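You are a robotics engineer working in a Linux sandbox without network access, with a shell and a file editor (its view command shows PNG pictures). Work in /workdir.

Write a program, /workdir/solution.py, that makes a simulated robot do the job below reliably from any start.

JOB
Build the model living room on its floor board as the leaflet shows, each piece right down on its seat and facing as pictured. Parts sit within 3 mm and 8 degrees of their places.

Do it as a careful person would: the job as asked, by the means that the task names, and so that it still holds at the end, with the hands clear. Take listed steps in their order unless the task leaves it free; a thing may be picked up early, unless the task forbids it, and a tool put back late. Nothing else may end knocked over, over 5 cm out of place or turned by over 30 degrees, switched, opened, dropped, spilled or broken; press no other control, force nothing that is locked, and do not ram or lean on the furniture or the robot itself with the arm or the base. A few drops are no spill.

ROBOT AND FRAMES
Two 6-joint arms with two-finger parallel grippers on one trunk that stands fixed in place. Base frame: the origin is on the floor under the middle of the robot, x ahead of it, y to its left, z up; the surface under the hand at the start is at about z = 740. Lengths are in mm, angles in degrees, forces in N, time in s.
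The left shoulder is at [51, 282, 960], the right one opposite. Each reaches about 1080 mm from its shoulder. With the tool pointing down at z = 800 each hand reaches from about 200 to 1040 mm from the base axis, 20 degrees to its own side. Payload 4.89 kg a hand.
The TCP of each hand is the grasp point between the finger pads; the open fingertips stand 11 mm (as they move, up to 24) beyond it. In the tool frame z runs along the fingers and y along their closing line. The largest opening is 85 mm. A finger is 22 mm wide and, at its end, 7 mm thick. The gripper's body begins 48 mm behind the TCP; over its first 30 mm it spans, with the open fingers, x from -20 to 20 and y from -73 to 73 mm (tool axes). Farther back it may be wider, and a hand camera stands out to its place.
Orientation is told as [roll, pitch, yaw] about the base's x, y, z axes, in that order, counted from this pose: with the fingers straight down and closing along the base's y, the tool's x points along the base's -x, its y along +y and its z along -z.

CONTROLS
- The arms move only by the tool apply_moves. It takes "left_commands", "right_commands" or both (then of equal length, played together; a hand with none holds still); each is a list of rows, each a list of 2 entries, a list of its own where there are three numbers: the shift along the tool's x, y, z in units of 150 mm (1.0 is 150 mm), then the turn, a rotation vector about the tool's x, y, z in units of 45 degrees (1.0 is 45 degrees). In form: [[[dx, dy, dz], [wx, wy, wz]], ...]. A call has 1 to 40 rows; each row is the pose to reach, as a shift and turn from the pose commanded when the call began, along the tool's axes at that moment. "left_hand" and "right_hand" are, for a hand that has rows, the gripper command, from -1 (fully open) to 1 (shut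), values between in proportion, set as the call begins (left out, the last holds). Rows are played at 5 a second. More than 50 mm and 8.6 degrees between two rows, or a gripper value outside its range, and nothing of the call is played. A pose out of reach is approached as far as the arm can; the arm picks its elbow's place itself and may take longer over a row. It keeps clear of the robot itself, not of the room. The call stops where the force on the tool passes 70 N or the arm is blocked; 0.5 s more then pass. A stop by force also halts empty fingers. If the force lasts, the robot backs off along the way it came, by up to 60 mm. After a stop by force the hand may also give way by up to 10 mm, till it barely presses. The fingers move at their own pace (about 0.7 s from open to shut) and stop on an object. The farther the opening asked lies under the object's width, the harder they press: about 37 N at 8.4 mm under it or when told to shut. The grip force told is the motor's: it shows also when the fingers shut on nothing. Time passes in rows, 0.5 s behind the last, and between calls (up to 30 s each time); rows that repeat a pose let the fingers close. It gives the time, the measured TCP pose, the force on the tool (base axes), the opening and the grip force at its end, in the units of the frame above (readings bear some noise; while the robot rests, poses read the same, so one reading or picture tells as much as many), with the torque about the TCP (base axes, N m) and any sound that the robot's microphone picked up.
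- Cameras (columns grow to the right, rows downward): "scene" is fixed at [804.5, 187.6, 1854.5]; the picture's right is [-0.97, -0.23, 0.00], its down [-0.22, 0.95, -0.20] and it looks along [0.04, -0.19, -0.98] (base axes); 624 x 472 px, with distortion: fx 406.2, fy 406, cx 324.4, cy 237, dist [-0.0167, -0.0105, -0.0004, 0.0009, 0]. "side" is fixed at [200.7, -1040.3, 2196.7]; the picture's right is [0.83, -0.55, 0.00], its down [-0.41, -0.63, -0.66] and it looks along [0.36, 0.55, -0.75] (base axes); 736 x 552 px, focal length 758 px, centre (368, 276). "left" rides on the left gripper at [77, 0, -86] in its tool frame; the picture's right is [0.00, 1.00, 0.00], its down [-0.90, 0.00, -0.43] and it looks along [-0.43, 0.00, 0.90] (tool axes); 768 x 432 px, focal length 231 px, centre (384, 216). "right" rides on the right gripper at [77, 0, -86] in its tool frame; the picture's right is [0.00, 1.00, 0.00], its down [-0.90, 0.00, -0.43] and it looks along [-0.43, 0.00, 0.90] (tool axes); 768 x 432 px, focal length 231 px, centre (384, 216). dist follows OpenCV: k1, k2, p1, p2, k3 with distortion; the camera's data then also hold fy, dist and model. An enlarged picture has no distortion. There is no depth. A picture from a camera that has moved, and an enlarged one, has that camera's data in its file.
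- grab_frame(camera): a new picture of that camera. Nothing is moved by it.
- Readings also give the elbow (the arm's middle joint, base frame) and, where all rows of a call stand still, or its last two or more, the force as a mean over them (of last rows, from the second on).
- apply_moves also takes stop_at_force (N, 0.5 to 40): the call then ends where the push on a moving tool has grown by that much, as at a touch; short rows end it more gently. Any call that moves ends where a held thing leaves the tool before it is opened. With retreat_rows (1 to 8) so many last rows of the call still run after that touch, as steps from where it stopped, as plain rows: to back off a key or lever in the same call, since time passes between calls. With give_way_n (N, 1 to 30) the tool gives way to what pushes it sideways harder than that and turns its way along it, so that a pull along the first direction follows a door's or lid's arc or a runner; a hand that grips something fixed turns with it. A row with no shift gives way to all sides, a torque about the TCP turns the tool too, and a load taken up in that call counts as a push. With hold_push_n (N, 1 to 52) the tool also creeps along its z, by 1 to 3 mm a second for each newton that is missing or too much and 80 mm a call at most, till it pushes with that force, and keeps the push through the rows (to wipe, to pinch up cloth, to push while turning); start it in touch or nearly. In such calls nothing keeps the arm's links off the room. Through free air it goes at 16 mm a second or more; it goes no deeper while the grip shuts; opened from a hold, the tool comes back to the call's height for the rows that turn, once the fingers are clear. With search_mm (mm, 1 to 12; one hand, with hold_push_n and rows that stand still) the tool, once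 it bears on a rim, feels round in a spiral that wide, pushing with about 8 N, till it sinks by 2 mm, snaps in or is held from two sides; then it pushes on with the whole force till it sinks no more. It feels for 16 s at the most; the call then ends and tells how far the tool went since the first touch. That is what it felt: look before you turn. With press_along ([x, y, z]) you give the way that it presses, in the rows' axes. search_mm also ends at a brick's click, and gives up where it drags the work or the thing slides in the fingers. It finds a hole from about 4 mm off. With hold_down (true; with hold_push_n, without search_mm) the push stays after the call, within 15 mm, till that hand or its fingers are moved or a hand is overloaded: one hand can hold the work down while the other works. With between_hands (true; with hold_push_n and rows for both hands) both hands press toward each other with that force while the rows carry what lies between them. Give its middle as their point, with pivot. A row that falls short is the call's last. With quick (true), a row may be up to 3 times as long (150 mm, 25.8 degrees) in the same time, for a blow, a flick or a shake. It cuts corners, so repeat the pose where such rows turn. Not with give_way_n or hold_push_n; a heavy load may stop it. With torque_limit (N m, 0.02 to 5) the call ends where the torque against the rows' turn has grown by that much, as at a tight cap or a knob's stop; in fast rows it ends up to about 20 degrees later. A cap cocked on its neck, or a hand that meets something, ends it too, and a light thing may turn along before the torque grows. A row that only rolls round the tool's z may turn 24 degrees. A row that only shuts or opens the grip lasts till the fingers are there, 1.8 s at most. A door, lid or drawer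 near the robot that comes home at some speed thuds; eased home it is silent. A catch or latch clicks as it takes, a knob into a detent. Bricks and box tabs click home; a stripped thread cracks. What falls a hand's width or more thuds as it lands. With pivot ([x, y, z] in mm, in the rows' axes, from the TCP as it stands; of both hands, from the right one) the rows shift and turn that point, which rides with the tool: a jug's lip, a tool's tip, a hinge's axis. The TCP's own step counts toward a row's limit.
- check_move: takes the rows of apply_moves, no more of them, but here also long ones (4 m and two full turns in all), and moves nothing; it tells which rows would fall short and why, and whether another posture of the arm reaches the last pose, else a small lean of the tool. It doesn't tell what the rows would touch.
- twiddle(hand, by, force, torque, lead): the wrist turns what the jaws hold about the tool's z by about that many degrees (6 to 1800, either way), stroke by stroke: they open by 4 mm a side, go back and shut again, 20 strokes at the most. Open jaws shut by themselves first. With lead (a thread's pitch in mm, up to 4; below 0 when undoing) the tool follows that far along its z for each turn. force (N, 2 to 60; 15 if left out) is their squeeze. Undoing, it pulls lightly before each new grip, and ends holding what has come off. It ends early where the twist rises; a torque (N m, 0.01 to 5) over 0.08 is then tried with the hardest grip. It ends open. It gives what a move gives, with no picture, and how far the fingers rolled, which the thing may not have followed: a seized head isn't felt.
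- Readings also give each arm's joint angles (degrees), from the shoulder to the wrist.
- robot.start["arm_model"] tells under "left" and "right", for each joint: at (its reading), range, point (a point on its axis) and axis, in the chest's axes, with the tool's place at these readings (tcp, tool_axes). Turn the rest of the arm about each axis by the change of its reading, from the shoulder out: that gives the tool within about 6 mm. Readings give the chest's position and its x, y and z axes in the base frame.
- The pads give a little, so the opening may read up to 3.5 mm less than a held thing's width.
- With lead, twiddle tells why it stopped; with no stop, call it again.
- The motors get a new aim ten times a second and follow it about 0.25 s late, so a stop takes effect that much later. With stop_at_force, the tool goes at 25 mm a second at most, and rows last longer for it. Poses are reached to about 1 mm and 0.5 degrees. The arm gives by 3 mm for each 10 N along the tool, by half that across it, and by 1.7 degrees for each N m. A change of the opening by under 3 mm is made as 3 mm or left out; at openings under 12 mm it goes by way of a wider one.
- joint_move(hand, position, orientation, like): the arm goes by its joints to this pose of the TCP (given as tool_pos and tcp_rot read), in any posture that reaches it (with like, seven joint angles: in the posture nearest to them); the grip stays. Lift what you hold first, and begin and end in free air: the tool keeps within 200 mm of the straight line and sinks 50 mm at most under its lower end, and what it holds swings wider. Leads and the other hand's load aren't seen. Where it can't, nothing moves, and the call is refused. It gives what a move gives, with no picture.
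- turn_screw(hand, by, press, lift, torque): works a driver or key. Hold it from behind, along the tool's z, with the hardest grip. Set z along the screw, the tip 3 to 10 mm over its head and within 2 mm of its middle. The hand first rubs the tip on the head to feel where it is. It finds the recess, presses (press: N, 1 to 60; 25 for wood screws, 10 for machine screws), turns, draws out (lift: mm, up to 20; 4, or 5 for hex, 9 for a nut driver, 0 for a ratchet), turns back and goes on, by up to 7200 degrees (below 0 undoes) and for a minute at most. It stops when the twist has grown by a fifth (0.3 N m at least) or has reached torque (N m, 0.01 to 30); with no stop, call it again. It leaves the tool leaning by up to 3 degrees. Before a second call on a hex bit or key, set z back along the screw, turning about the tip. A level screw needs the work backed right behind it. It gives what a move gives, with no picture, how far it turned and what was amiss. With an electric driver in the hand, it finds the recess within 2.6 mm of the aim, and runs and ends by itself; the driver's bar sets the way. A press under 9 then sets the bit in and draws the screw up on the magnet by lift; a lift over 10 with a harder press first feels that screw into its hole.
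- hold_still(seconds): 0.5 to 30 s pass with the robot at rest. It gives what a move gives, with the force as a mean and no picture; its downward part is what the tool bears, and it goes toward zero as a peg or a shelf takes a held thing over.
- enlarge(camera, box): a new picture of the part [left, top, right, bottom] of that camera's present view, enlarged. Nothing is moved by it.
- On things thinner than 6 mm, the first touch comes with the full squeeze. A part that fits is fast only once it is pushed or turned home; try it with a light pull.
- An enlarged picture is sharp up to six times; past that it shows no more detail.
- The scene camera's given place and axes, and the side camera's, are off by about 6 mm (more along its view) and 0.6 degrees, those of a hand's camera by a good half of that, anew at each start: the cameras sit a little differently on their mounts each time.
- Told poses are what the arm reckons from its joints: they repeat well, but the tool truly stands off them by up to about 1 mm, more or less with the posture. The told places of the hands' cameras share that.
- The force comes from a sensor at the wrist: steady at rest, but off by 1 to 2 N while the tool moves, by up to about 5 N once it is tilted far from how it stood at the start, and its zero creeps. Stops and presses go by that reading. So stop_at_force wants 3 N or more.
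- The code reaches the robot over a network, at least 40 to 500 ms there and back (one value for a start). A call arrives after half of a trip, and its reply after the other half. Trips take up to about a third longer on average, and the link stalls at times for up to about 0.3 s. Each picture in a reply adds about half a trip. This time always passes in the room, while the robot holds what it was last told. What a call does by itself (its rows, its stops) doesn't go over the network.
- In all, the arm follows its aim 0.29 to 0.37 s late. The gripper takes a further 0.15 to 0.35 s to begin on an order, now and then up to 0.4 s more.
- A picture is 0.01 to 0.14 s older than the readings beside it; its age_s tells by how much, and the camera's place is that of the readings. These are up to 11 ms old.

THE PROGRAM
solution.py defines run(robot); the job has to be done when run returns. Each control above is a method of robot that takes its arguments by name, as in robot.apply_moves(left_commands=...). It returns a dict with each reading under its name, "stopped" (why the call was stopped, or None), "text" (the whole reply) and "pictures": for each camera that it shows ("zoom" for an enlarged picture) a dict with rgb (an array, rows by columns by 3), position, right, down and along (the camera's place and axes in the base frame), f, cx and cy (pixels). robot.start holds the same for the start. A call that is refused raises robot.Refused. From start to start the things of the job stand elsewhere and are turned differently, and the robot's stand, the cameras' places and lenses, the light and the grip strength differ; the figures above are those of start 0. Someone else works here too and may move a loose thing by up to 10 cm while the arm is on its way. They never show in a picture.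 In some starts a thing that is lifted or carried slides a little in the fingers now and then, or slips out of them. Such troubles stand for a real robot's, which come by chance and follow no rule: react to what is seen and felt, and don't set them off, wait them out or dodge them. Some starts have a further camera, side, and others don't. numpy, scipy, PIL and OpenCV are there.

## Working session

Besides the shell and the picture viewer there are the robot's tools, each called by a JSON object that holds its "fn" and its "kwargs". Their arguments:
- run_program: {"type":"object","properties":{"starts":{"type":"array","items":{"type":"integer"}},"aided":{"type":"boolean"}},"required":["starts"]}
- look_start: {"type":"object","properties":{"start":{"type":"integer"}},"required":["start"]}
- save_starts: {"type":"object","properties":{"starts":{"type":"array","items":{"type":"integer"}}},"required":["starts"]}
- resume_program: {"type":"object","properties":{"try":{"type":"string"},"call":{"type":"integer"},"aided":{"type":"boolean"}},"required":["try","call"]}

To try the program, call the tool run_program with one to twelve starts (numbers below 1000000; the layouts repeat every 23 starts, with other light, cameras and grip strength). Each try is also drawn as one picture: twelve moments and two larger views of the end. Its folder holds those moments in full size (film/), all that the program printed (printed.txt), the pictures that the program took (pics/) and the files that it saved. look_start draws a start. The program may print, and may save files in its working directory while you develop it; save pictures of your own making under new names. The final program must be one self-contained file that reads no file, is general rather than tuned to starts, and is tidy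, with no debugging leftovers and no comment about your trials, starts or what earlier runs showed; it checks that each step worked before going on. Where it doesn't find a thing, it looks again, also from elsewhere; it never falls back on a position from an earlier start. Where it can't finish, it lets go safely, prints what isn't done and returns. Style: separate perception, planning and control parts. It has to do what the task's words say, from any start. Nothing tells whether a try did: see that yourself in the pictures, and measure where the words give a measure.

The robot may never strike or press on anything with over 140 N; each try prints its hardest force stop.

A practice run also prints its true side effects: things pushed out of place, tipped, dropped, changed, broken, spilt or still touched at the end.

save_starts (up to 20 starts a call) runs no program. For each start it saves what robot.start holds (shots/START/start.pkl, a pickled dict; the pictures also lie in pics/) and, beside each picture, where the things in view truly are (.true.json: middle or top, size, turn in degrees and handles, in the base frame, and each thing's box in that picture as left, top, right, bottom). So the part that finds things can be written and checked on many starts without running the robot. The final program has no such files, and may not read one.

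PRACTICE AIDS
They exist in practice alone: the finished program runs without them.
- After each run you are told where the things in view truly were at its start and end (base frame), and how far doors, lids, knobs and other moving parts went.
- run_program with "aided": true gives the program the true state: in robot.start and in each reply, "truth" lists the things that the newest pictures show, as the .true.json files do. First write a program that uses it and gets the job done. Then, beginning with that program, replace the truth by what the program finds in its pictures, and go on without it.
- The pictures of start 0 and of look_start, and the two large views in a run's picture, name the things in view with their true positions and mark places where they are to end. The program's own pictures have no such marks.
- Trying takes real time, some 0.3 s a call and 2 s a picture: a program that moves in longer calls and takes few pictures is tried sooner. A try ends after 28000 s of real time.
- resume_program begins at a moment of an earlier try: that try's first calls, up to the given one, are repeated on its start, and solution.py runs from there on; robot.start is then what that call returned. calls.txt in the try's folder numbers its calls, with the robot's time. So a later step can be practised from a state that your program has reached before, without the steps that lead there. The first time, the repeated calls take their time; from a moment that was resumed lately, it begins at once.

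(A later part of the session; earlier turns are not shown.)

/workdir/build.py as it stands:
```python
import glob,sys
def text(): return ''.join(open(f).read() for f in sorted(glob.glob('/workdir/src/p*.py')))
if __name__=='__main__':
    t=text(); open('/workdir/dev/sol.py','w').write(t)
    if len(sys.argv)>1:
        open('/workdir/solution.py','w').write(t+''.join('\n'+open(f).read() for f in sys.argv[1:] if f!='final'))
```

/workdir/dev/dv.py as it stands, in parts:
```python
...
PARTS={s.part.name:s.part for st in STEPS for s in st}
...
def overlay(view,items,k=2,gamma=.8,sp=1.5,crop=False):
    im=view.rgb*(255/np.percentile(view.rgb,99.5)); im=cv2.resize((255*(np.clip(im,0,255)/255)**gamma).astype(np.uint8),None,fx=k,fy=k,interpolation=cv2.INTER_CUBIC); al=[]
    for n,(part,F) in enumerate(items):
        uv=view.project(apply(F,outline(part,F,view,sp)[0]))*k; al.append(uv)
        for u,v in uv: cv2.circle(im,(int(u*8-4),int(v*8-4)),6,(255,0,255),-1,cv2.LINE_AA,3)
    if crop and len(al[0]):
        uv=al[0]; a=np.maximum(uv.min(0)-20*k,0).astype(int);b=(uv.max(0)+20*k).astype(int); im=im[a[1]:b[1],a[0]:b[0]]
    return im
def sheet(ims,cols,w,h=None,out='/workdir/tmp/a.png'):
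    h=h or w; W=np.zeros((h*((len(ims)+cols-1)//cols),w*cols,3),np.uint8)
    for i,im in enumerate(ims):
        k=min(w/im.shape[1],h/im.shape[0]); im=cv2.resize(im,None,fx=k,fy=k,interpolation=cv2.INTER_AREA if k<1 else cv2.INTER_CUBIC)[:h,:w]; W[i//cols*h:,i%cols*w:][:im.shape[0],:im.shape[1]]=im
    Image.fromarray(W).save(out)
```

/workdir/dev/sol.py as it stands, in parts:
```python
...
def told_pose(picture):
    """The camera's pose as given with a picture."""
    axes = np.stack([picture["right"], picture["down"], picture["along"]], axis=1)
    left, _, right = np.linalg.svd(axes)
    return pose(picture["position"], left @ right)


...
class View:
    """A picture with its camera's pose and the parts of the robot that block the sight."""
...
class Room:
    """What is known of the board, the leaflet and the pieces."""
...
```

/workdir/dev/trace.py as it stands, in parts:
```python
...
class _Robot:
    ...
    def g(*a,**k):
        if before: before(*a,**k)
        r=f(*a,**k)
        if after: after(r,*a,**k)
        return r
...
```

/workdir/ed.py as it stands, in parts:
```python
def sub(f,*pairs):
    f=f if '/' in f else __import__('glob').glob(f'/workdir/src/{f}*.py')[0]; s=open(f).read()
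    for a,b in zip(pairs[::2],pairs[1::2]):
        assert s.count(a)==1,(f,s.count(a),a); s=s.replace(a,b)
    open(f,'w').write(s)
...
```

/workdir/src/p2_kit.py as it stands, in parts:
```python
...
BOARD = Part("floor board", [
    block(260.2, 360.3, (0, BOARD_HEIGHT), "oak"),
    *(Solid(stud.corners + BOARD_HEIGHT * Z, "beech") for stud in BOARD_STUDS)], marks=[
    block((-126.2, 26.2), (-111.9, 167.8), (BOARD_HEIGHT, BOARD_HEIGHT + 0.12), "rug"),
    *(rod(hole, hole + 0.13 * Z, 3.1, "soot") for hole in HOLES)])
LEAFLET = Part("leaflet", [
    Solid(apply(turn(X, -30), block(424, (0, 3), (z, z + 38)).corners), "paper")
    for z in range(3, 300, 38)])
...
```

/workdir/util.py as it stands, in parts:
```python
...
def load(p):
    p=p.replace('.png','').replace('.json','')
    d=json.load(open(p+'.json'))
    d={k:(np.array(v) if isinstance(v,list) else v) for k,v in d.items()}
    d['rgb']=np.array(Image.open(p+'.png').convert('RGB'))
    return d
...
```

```bash
cd /workdir && cat src/p5_planning.py dev/trace.py dev/pl.py
```

```text
# ======================================================================================
# Planning: clearance and routes
# ======================================================================================

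Load = namedtuple("Load", "piece pose")  # pose: the piece's, in the tool frame


class Terrain:
    """The table and all on it as maps of heights, with the things widened by a margin."""

    CORNER, SHAPE, CELLS_PER_MM = np.array([300.0, -850.0]), (2100, 3200), 2

    def __init__(self, room, but=None):
        self.table, self.maps = room.table, {}
        self.shapes = sorted((apply(thing.pose, solid.corners) for thing in room.things(but)
                              for solid in thing.part.solids), key=lambda shape: shape[:, 2].max())

    def heights(self, margin):
        """In tenths of a mm over the table."""
        if margin not in self.maps:
            heights = self.maps[margin] = np.zeros(self.SHAPE, np.int16)
            ring = margin * unit([step for step in lattice(2, 1)[:, :2] if np.abs(step).max() == 2])
            for shape in self.shapes:
                cells = (shape[:, None, :2] + ring - self.CORNER) * self.CELLS_PER_MM - 0.5
                border = cv2.convexHull(np.int32(16 * cells.reshape(-1, 2)[:, ::-1]).copy())
                cv2.fillConvexPoly(heights, border, 10 * (shape[:, 2].max() - self.table), shift=4)
        return self.maps[margin]

    def headroom(self, frames, points, margin):
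        """For each frame, the least height over the terrain of points given in that frame."""
        frames = np.float32(frames).reshape(-1, 4, 4)
        world = frames[:, :3, :3] @ np.float32(points).T + frames[:, :3, 3:]
        row, column = (np.int32((world[:, k] - float(self.CORNER[k])) * self.CELLS_PER_MM)
                       .clip(0, self.SHAPE[k] - 1) for k in (0, 1))
        ground = self.heights(margin)[row, column] * np.float32(0.1)
        return (world[:, 2] - ground).min(axis=1) - self.table


@functools.cache
def hand_points(gap, wider):
    """Points on the fingers, and on the rest of the hand, swept between two openings."""
    boxes = hand_boxes(gap, wider)
    slim = boxes[:, 1, 0] - boxes[:, 0, 0] < 25
    return tuple(np.vstack([block(*box.T).cloud(spacing) for box in boxes[chosen]])
                 for chosen, spacing in ((slim, 4), (~slim, 9)))


def arm_clear(hand, tools, terrain):
    """Whether the wrist's joints stay well over the terrain."""
    links = solve_arm(hand, np.reshape(tools, (-1, 4, 4))).links[:, 1:]
    frames = np.tile(np.eye(4), links.shape[:2] + (1, 1))
    frames[..., :3, 3] = links
    return terrain.headroom(frames, [0 * Z], 60).reshape(links.shape[:2]).min(axis=1) > 70


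def in_the_open(hand, tools, gap, load, terrain, margin=12):
    """Whether hand, wrist and load keep a margin from everything in each of the poses."""
    points = list(hand_points(round(gap), round(gap)))
    if load:
        points.append(apply(load.pose, load.piece.part.cloud))
    headroom = terrain.headroom(tools, np.vstack(points), margin)
    return (headroom > margin - 2) & arm_clear(hand, tools, terrain)


def drawn_in(hand, tool, slack):
    """The pose, moved level toward the shoulder as far as the arm needs to keep some slack."""
    inward = unit((shoulder(hand) - solve_arm(hand, tool).links[-1]) * [1, 1, 0])
    for _ in range(3):
        tool = pose(inward * max(slack - solve_arm(hand, tool).slack, 0)) @ tool
    return tool


def stand_off(hand, tool, gap, terrain, least):
    """The pose, drawn back along the fingers, in which the empty hand is in the open."""
    poses = [drawn_in(hand, tool @ shift(z=-back), 3) for back in np.arange(least, least + 50, 8)]
    for margin in (12, 4, 1):
        clear = in_the_open(hand, poses, gap, None, terrain, margin)
        if clear.any():
            return poses[clear.argmax()]
    return poses[-1]


def by_joints(hand, start, goal, step=45.0, step_angle=8.0):
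    """Poses from start (left out) to goal along which all joints turn evenly."""
    ends, count = [solve_arm(hand, tool).joints for tool in (start, goal)], 1
    while True:
        path = [tool_at(hand, joints) for joints in np.linspace(*ends, count + 1)]
        excess = max(max(np.linalg.norm((b - a)[:3, 3]) / step, angle_between(a, b) / step_angle)
                     for a, b in itertools.pairwise(path))
        if excess <= 1:
            return path[1:-1] + [goal]
        count = int(np.ceil(count * excess))


def route(hand, start, goal, gap_now, gap, load, terrain):
    """The lowest way up, across and down that stays clear of everything, or None."""
    def rising(tool, height):
        slack = min(solve_arm(hand, tool).slack, 10)
        return [drawn_in(hand, shift(z=up) @ tool, min(slack + up / 10, 10))
                for up in np.linspace(0, height, int(np.ceil(height / 30)) + 1)]

    for extra in (0, 15, 30, 50, 75, 100, 130, 170, 220):
        top = max(start[2, 3], goal[2, 3]) + extra
        for heights in ((extra, 0), (0, extra), (top - start[2, 3], top - goal[2, 3])):
            up, down = rising(start, heights[0]), rising(goal, heights[1])
            across = [up[-1]] + by_joints(hand, up[-1], down[-1], 12, 4)
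            if (in_the_open(hand, across, gap, load, terrain).all()
                    and in_the_open(hand, down[1:] + across[:1], gap, load, terrain, 1).all()):
                return up[1:] + by_joints(hand, up[-1], down[-1], 35 if load else 45) + down[-2::-1]
    return None


def aimed(target, azimuth, lean, spin, distance, raised=18.0):
    """The tool pose whose camera sees a target somewhat above the middle of its picture."""
    sight = pose(target) @ turn(Z, azimuth) @ turn(Y, -lean) @ turn(Z, spin) @ TOOL_DOWN
    return sight @ shift(z=-distance) @ turn(Y, -raised) @ turn(Z, 90) @ inverse(CAMERA_MOUNT)


def viewpoints(hand, now, piece, room, azimuths):
    """Tool poses, best first, for a good look at a piece from about one of the azimuths."""
    terrain, others, options = Terrain(room), room.blinds(piece), []
    skin = apply(piece.pose, thinned(60, piece.part.skin)[0]) + Z
    nearest = max(215, 2.4 * piece.part.radius)
    for azimuth, aside, lean in itertools.product(azimuths, (0, -25, 25, -50, 50), (36, 48, 24, 12)):
        eye = apply(aimed(piece.middle, azimuth + aside, lean, 0, nearest), CAMERA_MOUNT[:3, 3])
        cost = 5 * hidden_by(others, eye, skin).mean() + (aside / 50) ** 2 + abs(lean - 36) / 25
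        options += [(cost + farther / 100, aimed(piece.middle, azimuth + aside, lean, spin,
                                                 nearest + farther))
                    for spin in range(0, 360, 45) for farther in (0, 50, 120)]
    costs, tools = (np.array(column) for column in zip(*options))
    posture = solve_arm(hand, tools)
    costs += np.abs(posture.joints - solve_arm(hand, now).joints).max(axis=1) / 200
    order = np.argsort(costs)
    order = order[in_reach(posture, 10)[order]]
    return (tools[k] for k in order if in_the_open(hand, tools[k], FULL_GAP, None, terrain, 30)[0])


# ======================================================================================
# Planning: grasps and moves
# ======================================================================================

Grasps = namedtuple("Grasps", "poses widths centres costs")
Move = namedtuple("Move", "hand grasp width take opening target release cost")

STEEPEST_TILT = 71
HOVER = 18.0
# From roomy to tight: the fingers' play on each side of a part, their clearance, and its cost.
ELBOW_ROOM = [(9, 7, 0.0), (6, 4, 0.3), (4, 2.5, 0.9), (3, 1, 2.0)]


def pad_places(face):
    """Ways to lay a finger's pad on a rectangle, given as (low, high) in x and z.

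    Gives rows of tilt, the fingertip's x and z, the x and z of the middle of contact, and cost.
    """
    side, back = (grid.ravel() for grid in np.mgrid[-10:11:2, 1:38:2])
    weight = np.minimum(back / 6, 1) * np.minimum((11.5 - np.abs(side)) / 5, 1) * (back < 30)
    middle, half = face.mean(axis=0), np.maximum(np.ptp(face, axis=0) / 2, 3)
    strides = np.clip(half // 15, 1.5, 4)
    tips = np.array(list(itertools.product(*(
        middle[k] + lattice(half[k] + 12, strides[k], [[1]])[:, 0] for k in (0, 1)))))
    rows = []
    for tilt in range(-180, 180, 5):
        cos, sin = np.cos(np.radians(tilt)), np.sin(np.radians(tilt))
        pad = np.c_[side * cos + back * sin, back * cos - side * sin]
        inside = (half + 1 - np.abs(tips[:, None] + pad - middle)).clip(0, 2).prod(axis=2) / 4
        area, count = inside @ weight, inside.sum(axis=1) + 1e-6
        off_middle = (inside @ side / count / 8) ** 2 + ((inside @ back / count - 11) / 9) ** 2
        rows.append(np.c_[np.full(len(tips), tilt), tips, tips + inside @ pad / count[:, None],
                          off_middle, area][inside @ (back > 35) == 0])
    rows = np.vstack(rows)
    share = rows[:, 6] / rows[:, 6].max()
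    rows[:, 5] -= 1.2 * np.log(share + 1e-6)
    rows = rows[share > 0.25, :6]
    rows = rows[np.argsort(rows[:, 5])]
    kinds = np.c_[rows[:, 0], np.round((rows[:, 3:5] - middle) / strides), rows[:, 5] // 0.4]
    return rows[np.unique(kinds, axis=0, return_index=True)[1]]


@functools.cache
def grasps(part):
    """All ways to grip a part, as tool poses in its frame."""
    across = {"x": [turn(Z, 90)], "y": [np.eye(4)], "z": [turn(X, 90)],
              "o": [turn(Z, angle) for angle in range(0, 180, 20)]}
    tilted = {tilt: turn(Y, tilt) @ TOOL_DOWN for tilt in range(-180, 180, 5)}
    found = []
    for axis in part.clamp_axes:
        corners = apply(inverse(across[axis][0]), part.clamp.corners)
        near, far = corners[:, 1].min(), corners[:, 1].max()
        face = corners[corners[:, 1] > far - 0.3][:, ::2]
        places = pad_places(np.array([face.min(axis=0), face.max(axis=0)]))
        tips, centres = (np.insert(places[:, k:k + 2], 1, (near + far) / 2, axis=1) for k in (1, 3))
        poses = np.array([tilted[tilt] for tilt in places[:, 0]])
        poses[:, :3, 3] = tips - fingertip(far - near) * poses[:, :3, 2]
        found += [(base @ poses @ turn(Z, flip), np.full(len(poses), far - near),
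                   apply(base, centres), places[:, 5]) for base in across[axis] for flip in (0, 180)]
    return Grasps(*(np.concatenate(column) for column in zip(*found)))


def posture_costs(hand, tools):
    """How awkward each tool pose, and the one a little over it, is for the arm."""
    tilt = np.degrees(np.arccos(-tools[:, 2, 2].clip(-1, 1)))
    costs = np.full(len(tools), np.inf)
    fair = (tilt < STEEPEST_TILT) & (np.abs(tools[:, 2, 1]) < 0.75)
    low, high = solve_arm(hand, tools[fair]), solve_arm(hand, shift(z=HOVER) @ tools[fair])
    strain = 3 * np.exp(-np.minimum(low.slack, high.slack).clip(0) / 5)
    costs[fair] = np.where(in_reach(low) & in_reach(high), (tilt[fair] / 50) ** 2 + strain
                           + (low.joints[:, 5] / 300) ** 2 + 8 * tools[fair, 2, 1] ** 2, np.inf)
    return costs


def elbow_room(hand, tools, widths, terrain, letting_go):
    """For each tool pose, the opening that there is room for and the cost of its tightness."""
    openings, costs = np.zeros(len(tools)), np.full(len(tools), np.inf)
    free = arm_clear(hand, tools, terrain)
    for (play, margin, cost), width in itertools.product(ELBOW_ROOM, np.unique(np.round(widths))):
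        chosen = np.flatnonzero(free & np.isinf(costs) & (np.round(widths) == width))
        opening = min(width + (play + 2 if letting_go else 2 * play), FULL_GAP)
        fingers, body = hand_points(width, opening)
        for points, aside, over, back in ((fingers, margin, 1.8, 0), (body, 7, margin + 4, 0),
                                          (fingers, margin, 2, 25), (body, 7, 4, 45)):
            chosen = chosen[terrain.headroom(tools[chosen] @ shift(z=-back), points, aside) > over]
        lowest = terrain.headroom(tools[chosen], fingers, margin)
        openings[chosen], costs[chosen] = opening, cost + (4 - lowest).clip(0) ** 2 / 5
    return openings, costs


def straddle(part, tool):
    """The span, along the tool's y, of what lies between the fingers; tool in the part's frame."""
    points = apply(inverse(tool), part.cloud)
    between = points[(np.abs(points[:, 0]) < 14) & (points[:, 2] < 27), 1]
    return (between.min(), between.max()) if len(between) else (0.0, 0.0)


def fits_hand(part, tool, gap):
    """Whether the part stays out of the hand's way; the tool is given in the part's frame."""
    boxes, points = hand_boxes(gap + 9), apply(inverse(tool), part.cloud)[:, None]
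    return not ((points > boxes[:, 0] - 3.5) & (points < boxes[:, 1] + 3.5)).all(axis=2).any()


def best_move(hand, part, start, target, terrain, limit=np.inf):
    """The cheapest way for a hand to take a part from one pose to another, or None.

    With start None, it is the cheapest way to put the part there.
    """
    poses, widths, centres, costs = grasps(part)
    levers = np.linalg.norm(((centres - part.balance) @ target[:3, :3].T)[:, :2], axis=1)
    costs = costs + levers / 40 + posture_costs(hand, target @ poses)
    if start is not None:
        costs = costs + posture_costs(hand, start @ poses)
    order, best = np.argsort(costs), None
    for first in range(0, min(len(order), 6000), 150):
        batch = order[first:first + 150]
        batch = batch[costs[batch] < limit]
        if not len(batch):
            break
        releases, tight = elbow_room(hand, target @ poses[batch], widths[batch], terrain, True)
        totals, openings = costs[batch] + tight, releases.copy()
        if start is not None:
            left = totals < limit
            openings[left], tight = elbow_room(hand, start @ poses[batch[left]],
                                               widths[batch[left]], terrain, False)
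            totals[left] += tight
        for k in np.argsort(totals):
            grasp, width = poses[batch[k]], widths[batch[k]]
            if totals[k] < limit and fits_hand(part, grasp, width):
                limit, take = totals[k], None if start is None else start @ grasp
                best = Move(hand, grasp, width, take, openings[k], target, releases[k], limit)
    return best


def cheapest_move(part, start, targets, terrain):
    """The best move by either hand to one of the (pose, extra cost) targets, or None."""
    best = None
    for (target, extra), hand in itertools.product(targets, HANDS):
        move = best_move(hand, part, start, target, terrain, best.cost - extra if best else np.inf)
        best = move._replace(cost=move.cost + extra) if move else best
    return best


def seat_targets(part, seat, start):
    """The poses in which a part may be brought onto its seat, with their extra costs."""
    return sorted(((like, angle_between(start, like) / (90 if part.turns else 400))
                   for like in part.likes(nearest_like(part, seat, start), 40)),
                  key=lambda target: target[1])


def leaning_targets(seat):
    """A wall's seat with the wall leaning a little to its front, which spares the arm's reach."""
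    return [(seat @ turn(X, lean, (0, -10, 0)), lean / 2) for lean in (0, 1, 2, 3)]


def within_reach(hand, load, target):
    """The target, leant by a little if need be, such that the arm can take the load there."""
    inward = (shoulder(hand) - target[:3, 3]) * [1, 1, 0]
    axis = target[:3, 0] if load.piece.part in WALLS else np.cross(Z, inward)
    for lean in np.arange(0, 2.6, 0.5):
        leant = turn(axis, lean, target[:3, 3]) @ target
        if np.isfinite(posture_costs(hand, (leant @ inverse(load.pose))[None])[0]):
            return leant
    return None


def tipping_move(hand, part, start, target, terrain):
    """A move for a slab that stands out of reach: the fingers come aslant and tip it as they shut."""
    poses, widths, centres, costs = grasps(part)
    tools = start @ poses
    upright_ones = np.flatnonzero((tools[:, 2, 2] < -0.999) & (widths < 35))
    costs = (costs + np.linalg.norm((centres - part.balance)[:, :2], axis=1) / 60)[upright_ones]
    costs = costs + posture_costs(hand, target @ poses[upright_ones])
    options = []
    for k, cost in zip(upright_ones, costs):
        outward = tools[k, :3, 1] * np.sign(tools[k, :3, 1] @ (start[:3, 3] - shoulder(hand)))
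        for skew in range(4, 50, 4):
            take = turn(np.cross(outward, Z), skew, apply(start, centres[k])) @ tools[k]
            if np.isfinite(cost) and in_reach(solve_arm(hand, take), 4):
                options.append((cost + (skew / 25) ** 2, k, take))
                break
    for cost, k, take in sorted(options, key=lambda option: option[0]):
        low, high = straddle(part, inverse(start) @ take)
        take = take @ shift(y=(low + high) / 2)
        opening, tight = elbow_room(hand, take[None], np.array([high - low]), terrain, False)
        release, snug = elbow_room(hand, (target @ poses[k])[None], widths[[k]], terrain, True)
        if (np.isfinite(tight + snug) and in_reach(solve_arm(hand, take))
                and fits_hand(part, poses[k], widths[k])
                and fits_hand(part, inverse(start) @ take, high - low)):
            return Move(hand, poses[k], widths[k], take, opening[0], target, release[0], cost)
    return None


def free_spots(piece, room, terrain):
    """Places on the table, in easy reach and best first, with room to put a piece down."""
    spots = room.ground(30)
    reach = np.min([np.linalg.norm((spots - shoulder(hand))[:, :2], axis=1) for hand in HANDS], 0)
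    inside = np.abs(spots - room.board.middle)[:, :2] < TABLE_AROUND_BOARD - piece.part.radius - 40
    spots = spots[(reach > 560) & (reach < 830) & inside.all(axis=1)]
    frames = np.array([pose(spot) for spot in spots * [1, 1, 0] + room.table * Z])
    chosen = []
    for margin in (70, 40, 20):
        free = spots[terrain.headroom(frames, [0 * Z], round(piece.part.radius) + margin) > -1]
        for spot in free[np.argsort(np.linalg.norm(free - piece.middle, axis=1))]:
            if all(np.linalg.norm(spot - other) > 170 for other in chosen):
                chosen.append(spot)
    return chosen[:5]


def plan(piece, seat, room):
    """The next move for a piece and whether it leads to the seat or only to a better grip."""
    part, start, terrain = piece.part, piece.pose, Terrain(room, piece)

    def to_seat(frame):
        targets = leaning_targets(seat) if part in WALLS else seat_targets(
            part, seat, start if frame is None else frame)
        return cheapest_move(part, frame, targets, terrain)

    ideal, direct = to_seat(None), to_seat(start)
    if ideal is None or direct and direct.cost < ideal.cost + 4.5:
        return direct, True
    for spot in free_spots(piece, room, terrain):
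        facing = heading(seat[:3, 0])
        stops = [pose(spot) @ turn(Z, facing + angle) for angle in (0, -45, 45, -90, 90)]
        for stop in stops:
            onward = to_seat(stop)
            if onward and onward.cost < ideal.cost + 4:
                move = (cheapest_move(part, start, seat_targets(part, stop, start), terrain)
                        or tipping_move(nearer_hand(piece.middle), part, start, stop, terrain))
                if move and not (direct and direct.cost < move.cost + 1):
                    return move, False
    return direct, True
# ---- development tracing ----
import pickle as _pk, time as _tm, traceback as _tb
np.set_printoptions(precision=1,suppress=True,linewidth=200,floatmode='fixed')
_S={'n':0,'calls':0,'log':[],'w':None,'truth':{},'last':None}
def _rel(A,B):
    return np.r_[(B-A)[:3,3],turn_between(A,B)]
def _loc(A,B):
    D=inverse(A)@B; return np.r_[D[:3,3],turn_between(np.eye(4),D)]
class _Robot:
    def __init__(s,r): s.r=r; s.start=r.start; s.Refused=r.Refused
    def __getattr__(s,k):
        def call(**kw):
            _S['calls']+=1; rep=getattr(s.r,k)(**kw)
            for p in rep.get('pictures',{}).values(): _S['n']+=1; p['n']=_S['n']
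            if rep.get('stopped'): print('   stop:',rep['stopped'][:110]) if 'grown' not in rep['stopped'] and 'touch' not in rep['stopped'] else 0
            if k not in('enlarge','grab_frame'):
                _S['last']=rep
                for l in rep['text'].split('\n'):
                    if any(w in l.lower() for w in('sound','heard','short','thud','click','search','felt')): print('   text:',l[:200])
            _S['log'].append(('call',k,kw,{a:b for a,b in rep.items() if a!='pictures'}))
            return rep
        return call
_vi=View.__init__
def _vinit(s,picture,camera,screens=()): _vi(s,picture,camera,screens); s.n=picture.get('n',_S['n'])
View.__init__=_vinit
def _note(kind,part,F,view,**kw):
    w=_S['w']; _S['log'].append(('fit',kind,part.name,F,view.n,view.camera.copy(),dict(kw,things=[(t.part.name,t.pose) for t in w.room.things()],arms={h:(a.tool,a.gap) for h,a in w.arms.items()})))
def _wrap(owner,name,after=None,before=None):
    f=owner[name] if isinstance(owner,dict) else getattr(owner,name)
    def g(*a,**k):
        if before: before(*a,**k)
        r=f(*a,**k)
        if after: after(r,*a,**k)
        return r
    owner.__setitem__(name,g) if isinstance(owner,dict) else setattr(owner,name,g)
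_G=globals()
def _plan(r,piece,seat,room,*a,**k):
    m,fin=r; p=piece
    if m is None: return print('   no plan',piece.pose[:3,3],piece.pose[2,:3])
    a,b=solve_arm(m.hand,m.take),solve_arm(m.hand,m.target@m.grasp); tip=apply(m.grasp,fingertip(m.width)*Z)
    print(f'   plan {p.pose[:2,3]} {"" if fin else "VIA "+str(m.target[:2,3])} {m.hand[0]} w{m.width:.0f} o{m.opening:.0f}/{m.release:.0f} tilt{np.degrees(np.arccos(np.clip(-m.grasp[2,2],-1,1))):.0f} tip{tip} skew{angle_between(m.take,p.pose@m.grasp):.0f} lean{np.degrees(np.arccos(min(1,m.target[2,2]))):.0f} sl{a.slack:.0f}/{b.slack:.0f} c{m.cost:.1f}')
_wrap(_G,'plan',_plan)
_wrap(_G,'attempt',before=lambda w,seat,n:print(f'== {seat.part.name} #{n} call {_S["calls"]} t {_S["last"]["time_s"]:.0f} real {_tm.time()-_S["t0"]:.0f}'))
def _near(r,part,guess,view,*a,**k):
    _note('near',part,r.pose,view,guess=guess); print(f'   near p{view.n} {part.name} q{r.quality:.2f} sh{r.share:.2f}',_rel(guess,r.pose)[[0,1,5]])
_wrap(_G,'find_near',_near)
def _held(r,part,guess,pinch,view,*a,**k):
    _note('held',part,r.pose,view,guess=guess,pinch=pinch); print(f'   held p{view.n} s{r.support:.2f} len{r.seen:.0f}',_loc(pinch,r.pose@inverse(guess)@pinch),'gap',[a.gap for a in _S['w'].arms.values() if a.load])
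_wrap(_G,'find_held',_held)
_wrap(_G,'fit_part',lambda r,*a,**k:_S.__setitem__('fit',r))
def _bc(r,room,view): _S['bc']=r; _note('board',BOARD,_S['fit'].pose,view); print(f'   board s{_S["fit"].support:.2f} len{_S["fit"].seen:.0f}',_rel(room.board.pose,r@room.board.pose)[:3])
_wrap(_G,'board_correction',_bc)
_wrap(Worker,'lower',lambda r,w,arm,target,*a,**k:print(f'   lower {r:.1f} off',_rel(target,arm.tool@arm.load.pose),'F',arm.force))
def _cs(r,w,piece,seat,wide,close):
    f=_S['fit']; _note('seat',piece.part,f.pose,close); F=_S['bc']@f.pose; print(f'   SEATED {r} p{close.n} s{f.support:.2f} len{f.seen:.0f}',_rel(nearest_like(piece.part,w.room.seat_pose(seat),F),F))
_wrap(Worker,'check_seated',_cs)
def _cal(r,e,shots): print('cal',[round(float(s[2].support),2) for s in shots],*[_loc(np.eye(4),e.mount_error[h]) for h in HANDS],e.arm_error['left'],_loc(np.eye(4),e.room.board.pose),f'pads {_S["fit"].support:.2f}')
_wrap(Eyes,'calibrate',_cal)
def _search(r,part,rests,view,*a,**k):
    if r.pose is not None: _note('search',part,r.pose,view)
    if r.quality<.62 or _S['calls']>45: print(f'   search {part.name} x{len(rests)} q{r.quality:.2f}',*(() if r.pose is None else (r.pose[:3,3],r.pose[2,:3])))
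_wrap(_G,'search',_search)
_wrap(Worker,'__init__',lambda r,w,robot:_S.__setitem__('w',w))
_run=run
def run(robot):
    _S['t0']=_tm.time()
    try: _run(_Robot(robot))
    except Exception: print(_tb.format_exc())
    print('end calls',_S['calls'],'pics',_S['n'],'t',_S['last']['time_s'],'real',round(_tm.time()-_S['t0']),'cpu',round(_tm.process_time()))
    _pk.dump(_S['log'],open('log.pkl','wb'))
_out=open('trace.txt','w')
def print(*a,**k):
    import builtins; builtins.print(*a,**k,file=_out,flush=True)
    if a and not str(a[0]).startswith(('  ','==','cal')): builtins.print(*a,**k)
from dv import *
def room_of(s):
    r=Room(); r.board.pose=shift(865,-75,740); r.leaflet.pose=shift(1090,-60,740)@turn(Z,-90); T=tposes(s)
    for p in r.pieces:
        for i,(q,F) in enumerate(T):
            if q is p.part: p.pose=T.pop(i)[1]; break
    return r
def desc(m,p):
    a,b=solve_arm(m.hand,m.take),solve_arm(m.hand,m.target@m.grasp); tip=apply(m.grasp,fingertip(m.width)*Z)
    return f'{m.hand[0]} w{m.width:.0f} o{m.opening:.0f}/{m.release:.0f} tilt{np.degrees(np.arccos(-m.grasp[2,2])):.0f} tip{tip.round(1)} skew{angle_between(m.take,p.pose@m.grasp):.0f} lean{np.degrees(np.arccos(min(1,m.target[2,2]))):.0f} sl{a.slack:.0f}/{b.slack:.0f} j6 {a.joints[5]:.0f}/{b.joints[5]:.0f} c{m.cost:.1f}'
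if __name__=='__main__':
  V='-v' in sys.argv
  if V:
    for p in PARTS.values(): t=time.time(); print(p.name,len(grasps(p).costs),len(p.rests()),len(p.cloud),round(time.time()-t,1),end='; ')
  for s in [int(a) for a in sys.argv[1:] if a!='-v']:
    r=room_of(s); t0=time.time(); out=''
    for seat in sum(STEPS,[]):
        p=next((p for p in r.pieces if p.part is seat.part and p.seat is None and p.pose is not None),None)
        if p is None:
            p=next(p for p in r.pieces if p.part is seat.part and p.seat is None); p.pose=r.seat_pose(seat); p.seat=seat; continue
        for k in range(3):
            t=time.time(); m,fin=plan(p,r.seat_pose(seat),r)
            if m is None: out+=f'\n  {p.part.name} NO PLAN {p.pose[:2,3]}'; break
            ro=route(m.hand,drawn_in(m.hand,shift(z=HOVER)@m.take,1),shift(z=HOVER)@m.target@m.grasp,m.width,Load(p,inverse(m.grasp)),Terrain(r,p))
            if V or not fin or ro is None or (m.cost>5 and p.part not in WALLS): out+=f'\n  {p.part.name} {"" if fin else m.target[:2,3].round()} {desc(m,p)} rows {ro and len(ro)} {time.time()-t:.0f}s'
            p.pose=m.target
            if fin: break
        p.pose=r.seat_pose(seat); p.seat=seat
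    print('start',s,f'{time.time()-t0:.0f}s',out,flush=True)
```

```bash
cd /workdir && grep -n -A14 "== fireplace" runs/010_start2/trace.txt | cut -c1-170 | head -50; cat dev/dv.py; cat ed.py; ls runs/010_start2
```

```text
183:== fireplace wall #0 call 301 t 504 real 527
184-   near p151 fireplace wall q0.97 sh1.00 [ 0.1 -0.0  0.0]
185-   plan [1077.8 -309.3] VIA [ 654.6 -403.8] r w20 o56/31 tilt0 tip[ 0.0  0.0 93.3] skew28 lean0 sl14/317 c1.8
186-   near p153 fireplace wall q0.94 sh1.00 [-0.2  0.1  0.2]
187-   stop: stopped in row 2 (right hand): the held thing left the tool; the commanded pose is now the measured one
188-   held p154 s0.94 len542 [ 0.4 -0.1  1.8 -0.7  0.0 -0.2] gap [20.0]
189-   held p155 s0.94 len542 [-0.1 -0.0  0.0  0.1  0.2  0.0] gap [20.0]
190-   held p156 s0.95 len542 [ 0.1  0.2 -0.1 -0.0 -0.0  0.0] gap [20.0]
191-   board s0.00 len0 [0.0 0.0 0.0]
192-   stop: stopped in row 11 (right hand): the force on the tool changed by as much as was asked; the commanded pose now 
193-   lower 1.2 off [ 0.9  0.2  1.2  0.1 -0.2 -0.0] F [-0.3 -0.4  0.8]
194-   near p158 fireplace wall q0.21 sh1.00 [ 0.5  0.3 -0.0]
195-fireplace wall: it isn't where it was
196:== fireplace wall #1 call 324 t 537 real 563
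197-   search fireplace wall x1 q0.90 [ 654.6 -404.1  740.2] [ 0.0 -0.0  1.0]
198-   near p170 fireplace wall q0.98 sh1.00 [ 0.2  0.6 -0.1]
199-   plan [ 654.8 -403.5]  r w20 o38/31 tilt40 tip[-8.0  0.0 99.3] skew0 lean3 sl299/13 c3.9
200-   near p172 fireplace wall q0.91 sh1.00 [0.3 0.1 0.3]
201-   held p173 s0.88 len240 [-0.6 -0.4  1.1 -0.0  0.2  0.3] gap [20.0]
202-   held p174 s0.89 len240 [-0.3 -0.0  0.5  0.1  0.3  0.1] gap [20.0]
203-   held p175 s0.88 len240 [ 0.1  0.1  0.4  0.0 -0.2  0.1] gap [20.0]
204-   board s0.91 len1275 [-0.1  0.0 -0.5]
205-   stop: stopped in row 15 (right hand): the force on the tool changed by as much as was asked; the commanded pose now 
206-   lower -1.5 off [-0.6  0.7 -1.5  0.3 -0.0  0.1] F [-1.7  0.4  0.7]
207-   board s0.91 len1282 [ 0.1 -0.2 -0.4]
208-   SEATED True p177 s1.00 len605 [ 0.2 -0.8 -0.0 -0.2  0.1  0.1]
209-== window wall #0 call 353 t 585 real 621
210-   near p179 window wall q0.81 sh1.00 [ 0.4 -0.3  0.1]
import sys,pickle,time,os; sys.path.insert(0,'/workdir'); sys.path.insert(0,'/workdir/dev')
os.environ['OPENBLAS_NUM_THREADS']='1'
from sol import *
import sol,util
from PIL import Image
np.set_printoptions(precision=2,suppress=True,linewidth=170)
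PARTS={s.part.name:s.part for st in STEPS for s in st}
def tposes(s): return [(PARTS[t['name'][6:]],pose(t['centre'][:2]+[740])@turn(Z,t['yaw'])@shift(0,3.4*('fire' in t['name'])-.7*('chair' in t['name']))) for t in util.truth(s)]
def overlay(view,items,k=2,gamma=.8,sp=1.5,crop=False):
    im=view.rgb*(255/np.percentile(view.rgb,99.5)); im=cv2.resize((255*(np.clip(im,0,255)/255)**gamma).astype(np.uint8),None,fx=k,fy=k,interpolation=cv2.INTER_CUBIC); al=[]
    for n,(part,F) in enumerate(items):
        uv=view.project(apply(F,outline(part,F,view,sp)[0]))*k; al.append(uv)
        for u,v in uv: cv2.circle(im,(int(u*8-4),int(v*8-4)),6,(255,0,255),-1,cv2.LINE_AA,3)
    if crop and len(al[0]):
        uv=al[0]; a=np.maximum(uv.min(0)-20*k,0).astype(int);b=(uv.max(0)+20*k).astype(int); im=im[a[1]:b[1],a[0]:b[0]]
    return im
def sheet(ims,cols,w,h=None,out='/workdir/tmp/a.png'):
    h=h or w; W=np.zeros((h*((len(ims)+cols-1)//cols),w*cols,3),np.uint8)
    for i,im in enumerate(ims):
        k=min(w/im.shape[1],h/im.shape[0]); im=cv2.resize(im,None,fx=k,fy=k,interpolation=cv2.INTER_AREA if k<1 else cv2.INTER_CUBIC)[:h,:w]; W[i//cols*h:,i%cols*w:][:im.shape[0],:im.shape[1]]=im
    Image.fromarray(W).save(out)
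def sub(f,*pairs):
    f=f if '/' in f else __import__('glob').glob(f'/workdir/src/{f}*.py')[0]; s=open(f).read()
    for a,b in zip(pairs[::2],pairs[1::2]):
        assert s.count(a)==1,(f,s.count(a),a); s=s.replace(a,b)
    open(f,'w').write(s)
def redef(f,name,new):
    """replace a def/class (Class.method allowed) by new text"""
    import ast
    f=__import__('glob').glob(f'/workdir/src/{f}*.py')[0]; s=open(f).read(); body=ast.parse(s).body
    for n in name.split('.'): node=[x for x in body if getattr(x,'name',0)==n][0]; body=node.body
    L=s.split('\n'); a=min([node.lineno]+[d.lineno for d in node.decorator_list])-1; b=node.end_lineno
    if not new.strip():
        while b<len(L)-1 and not L[b].strip(): b+=1
    L[a:b]=new.strip('\n').split('\n') if new.strip() else []; open(f,'w').write('\n'.join(L))
calls.txt
film
film.png
log.pkl
pics
printed.txt
solution.py
trace.txt
```

```bash
cd /workdir && cat > dev/rv.py <<'E'
from dv import *
import glob,json
def rdir(r): return glob.glob(f'/workdir/runs/{int(r):03d}_*')[0]
def rlog(r): return pickle.load(open(rdir(r)+'/log.pkl','rb'))
def rpic(r,n):
    f=sorted(glob.glob(f'{rdir(r)}/pics/{n:03d}_*.png'))[0]; j=json.load(open(f[:-4]+'.json'))
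    j['rgb']=np.array(Image.open(f).convert('RGB')); j['file']=f; return j
def rview(r,n,log=None):
    log=log or rlog(r); es=[e for e in log if e[0]=='fit' and e[4]==n]; p=rpic(r,n)
    return View(p,es[-1][5] if es else told_pose(p)),es
ALL=dict(PARTS,**{'floor board':BOARD,'leaflet':LEAFLET})
def rroom(e):
    room=Room(); L=list(e[6]['things'])
    for t in [room.board,room.leaflet]+room.pieces:
        for i,(n,F) in enumerate(L):
            if n==t.part.name: t.pose=L.pop(i)[1]; break
    return room
if __name__=='__main__':
    ims=[]; crop='-c' in sys.argv; raw='-r' in sys.argv; logs={}
    for a in sys.argv[1:]:
        if a[0]=='-': continue
        if ':' in a: r,a=a.split(':')
        if r not in logs: logs[r]=rlog(r)
        v,es=rview(r,int(a),logs[r]); es=[e for e in es if e[1]!='board'] or es
        ims.append(overlay(v,[] if raw else [(ALL[e[2]],e[3]) for e in es[-1:]],crop=crop and not raw and bool(es),sp=2.5))
    n=len(ims); cols=1 if n==1 else 2 if n<5 else 3; w={1:1000,2:640,3:480}[cols]
    sheet(ims,cols,w,w*9//16)
E
python3 build.py >/dev/null; cat runs/010_start2/pics/158_*.json | head -c 600; python3 dev/rv.py 10:157 158 170 169
```

```text
cat: 'runs/010_start2/pics/158_*.json': No such file or directory
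Traceback (most recent call last):
  File "/workdir/dev/rv.py", line 24, in <module>
    v,es=rview(r,int(a),logs[r]); es=[e for e in es if e[1]!='board'] or es
         ~~~~~^^^^^^^^^^^^^^^^^^
  File "/workdir/dev/rv.py", line 9, in rview
    log=log or rlog(r); es=[e for e in log if e[0]=='fit' and e[4]==n]; p=rpic(r,n)
                                                                          ~~~~^^^^^
  File "/workdir/dev/rv.py", line 6, in rpic
    f=sorted(glob.glob(f'{rdir(r)}/pics/{n:03d}_*.png'))[0]; j=json.load(open(f[:-4]+'.json'))
      ~~~~~~~~~~~~~~~~~~~~~~~~~~~~~~~~~~~~~~~~~~~~~~~~~~^^^
IndexError: list index out of range
```

```bash
cd /workdir && ls runs/010_start2/pics | wc -l; ls runs/010_start2/pics | grep png | tr '\n' ' ' | head -c 2500; du -sh runs/010_start2/*; df -h . | tail -1
```

```text
436
000_left.png 000_right.png 000_scene.png 000_side.png 004_scene.png 005_zoom.png 006_zoom.png 007_zoom.png 008_zoom.png 009_zoom.png 010_zoom.png 011_zoom.png 012_zoom.png 013_zoom.png 016_zoom.png 018_zoom.png 021_zoom.png 025_zoom.png 028_zoom.png 030_zoom.png 033_right.png 034_zoom.png 037_right.png 038_zoom.png 043_right.png 046_right.png 047_zoom.png 052_right.png 053_zoom.png 055_right.png 056_zoom.png 059_right.png 060_zoom.png 065_right.png 068_right.png 069_zoom.png 074_right.png 075_zoom.png 079_left.png 080_zoom.png 084_right.png 085_zoom.png 089_right.png 092_right.png 093_zoom.png 097_right.png 098_zoom.png 102_left.png 103_zoom.png 106_left.png 107_zoom.png 111_left.png 113_left.png 114_zoom.png 120_left.png 121_zoom.png 125_right.png 126_zoom.png 130_right.png 132_right.png 133_zoom.png 138_right.png 139_zoom.png 143_left.png 144_zoom.png 146_left.png 147_zoom.png 152_left.png 154_left.png 155_zoom.png 159_left.png 160_zoom.png 163_left.png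 164_zoom.png 166_left.png 167_zoom.png 172_left.png 174_left.png 175_zoom.png 179_left.png 180_zoom.png 183_left.png 184_zoom.png 186_left.png 187_zoom.png 191_left.png 193_left.png 194_zoom.png 199_left.png 200_zoom.png 203_right.png 204_zoom.png 207_right.png 208_zoom.png 212_right.png 214_right.png 215_zoom.png 220_right.png 221_zoom.png 223_right.png 224_zoom.png 226_right.png 227_zoom.png 231_right.png 234_right.png 235_zoom.png 239_right.png 240_zoom.png 243_left.png 244_zoom.png 247_left.png 248_zoom.png 252_left.png 254_left.png 255_zoom.png 259_left.png 260_zoom.png 264_right.png 265_zoom.png 267_right.png 268_zoom.png 272_right.png 274_right.png 275_zoom.png 280_right.png 281_zoom.png 283_right.png 284_zoom.png 286_right.png 287_zoom.png 291_right.png 294_right.png 295_zoom.png 299_right.png 300_zoom.png 302_right.png 303_zoom.png 305_right.png 306_zoom.png 310_right.png 313_right.png 314_zoom.png 318_right.png 319_zoom.png 321_right.png 322_zoom.png 324_right.png 325_zoom.png 329_right.png 332_right.png 333_zoom.png 337_right.png 338_zoom.png 340_right.png 341_zoom.png 343_right.png 344_zoom.png 353_right.png 355_right.png 356_zoom.png 361_right.png 362_zoom.png 364_scene.png 365_zoom.png 366_zoom.png 367_zoom.png 368_zoom.png 369_zoom.png 370_zoom.png 371_zoom.png 372_zoom.png 373_zoom.png 375_right.png 376_zoom.png 378_right.png 379_zoom.png 384_right.png 386_right.png 387_zoom.png 391_right.png 392_zoom.png 395_left.png 396_zoom.png 399_left.png 405_left.png 407_left.png 412_left.png 413_zoo12K	runs/010_start2/calls.txt
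2.6M	runs/010_start2/film
1.4M	runs/010_start2/film.png
744K	runs/010_start2/log.pkl
88M	runs/010_start2/pics
4.0K	runs/010_start2/printed.txt
96K	runs/010_start2/solution.py
16K	runs/010_start2/trace.txt
/dev/vda        252G  2.1G   80G   3% /
```

```bash
cd /workdir && python3 - <<'E'
from ed import *
sub('dev/rv.py',"f=sorted(glob.glob(f'{rdir(r)}/pics/{n:03d}_*.png'))[0]","f=sorted((g for g in glob.glob(f'{rdir(r)}/pics/*.png') if '/000_' not in g),key=lambda g:int(g.split('/')[-1].split('_')[0]))[n-1]")
E
python3 dev/rv.py 10:157 158 170 169; sed -n 209,260p runs/010_start2/trace.txt | grep -v stop: | cut -c1-150
```

```text
== window wall #0 call 353 t 585 real 621
   near p179 window wall q0.81 sh1.00 [ 0.4 -0.3  0.1]
   plan [1028.1  245.8] VIA [864.6 316.2] l w20 o50/31 tilt0 tip[ 0.0  0.0 84.3] skew20 lean0 sl21/105 c0.9
   near p180 window wall q0.77 sh1.00 [-0.5  0.1  0.0]
   held p181 s0.91 len335 [18.2  0.2  3.3  0.3  1.0 -0.2] gap [20.0]
   held p182 s0.89 len332 [-0.0 -0.1 -1.1 -0.1 -0.6  0.0] gap [20.0]
   held p182 s0.87 len332 [ 0.0 -0.0 -0.3 -0.0 -0.2  0.0] gap [20.0]
   board s0.00 len0 [0.0 0.0 0.0]
   lower -0.5 off [ 0.9 -0.2 -0.5 -0.2 -0.2  0.3] F [ 0.0 -0.4  0.4]
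   near p184 window wall q0.37 sh1.00 [0.0 5.6 0.2]
   plan [864.6 321.9]  l w20 o38/31 tilt50 tip[-84.0   0.0  90.3] skew0 lean3 sl89/9 c6.8
   near p186 window wall q0.88 sh1.00 [ 0.7 12.8 -0.0]
window wall: it has been moved
== window wall #1 call 376 t 629 real 661
   search window wall x1 q0.55 [864.8 334.6 740.0] [-0.0 -0.0  1.0]
   search window wall x1 q0.55 [864.8 334.6 740.0] [-0.0 -0.0  1.0]
   search window wall x5 q0.79 [864.8 335.0 854.7] [-0.0  0.0 -1.0]
   near p198 window wall q0.68 sh1.00 [ 0.5 -0.8  0.1]
   plan [865.4 334.1]  l w20 o38/31 tilt50 tip[-84.0   0.0  90.3] skew0 lean3 sl85/9 c6.8
   near p200 window wall q0.92 sh1.00 [ 0.2  0.5 -0.0]
   held p201 s0.99 len625 [ 0.2  0.0  0.6 -0.1 -0.0  0.1] gap [20.0]
   held p202 s0.96 len625 [-0.0 -0.0 -0.1  0.2 -0.1  0.2] gap [20.0]
   held p203 s0.99 len628 [-0.4  0.0  0.2 -0.1  0.1 -0.2] gap [20.0]
   board s0.83 len1040 [ 0.2 -0.0 -0.6]
   lower 0.7 off [ 0.6 -0.3  0.7 -0.4 -0.2  0.1] F [ 0.2 -0.6  0.2]
   board s0.97 len1245 [ 0.3  0.1 -0.3]
   SEATED True p205 s0.86 len2705 [-0.1  0.7  0.0 -0.0  0.4  0.5]
== lamp shade #0 call 405 t 694 real 888
   near p207 lamp shade q0.99 sh1.00 [-0.8  0.5  0.0]
   plan [ 843.9 -449.9]  r w35 o53/46 tilt25 tip[2.3 1.9 8.5] skew0 lean0 sl229/28 c1.1
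   near p209 lamp shade q0.94 sh1.00 [ 0.4 -0.5  0.0]
   held p210 s0.99 len139 [ 0.3  0.0  0.3 -0.1 -0.1  0.1] gap [32.8]
   held p211 s0.98 len139 [-0.0  0.0  0.1 -0.0 -0.0  0.0] gap [32.8]
   held p212 s1.00 len139 [ 0.0 -0.1 -0.0  0.0 -0.1 -0.0] gap [32.8]
   board s1.00 len260 [-0.1  0.4  0.1]
   lower 0.2 off [ 0.4 -0.1  0.2  0.1 -0.2  0.0] F [-1.4 -1.0  2.2]
   board s1.00 len278 [0.1 0.1 0.0]
   SEATED True p214 s1.00 len202 [ 0.2  0.0  0.4 -0.0  0.1  0.0]
end calls 424 pics 214 t 725.2 real 926 cpu 320
```

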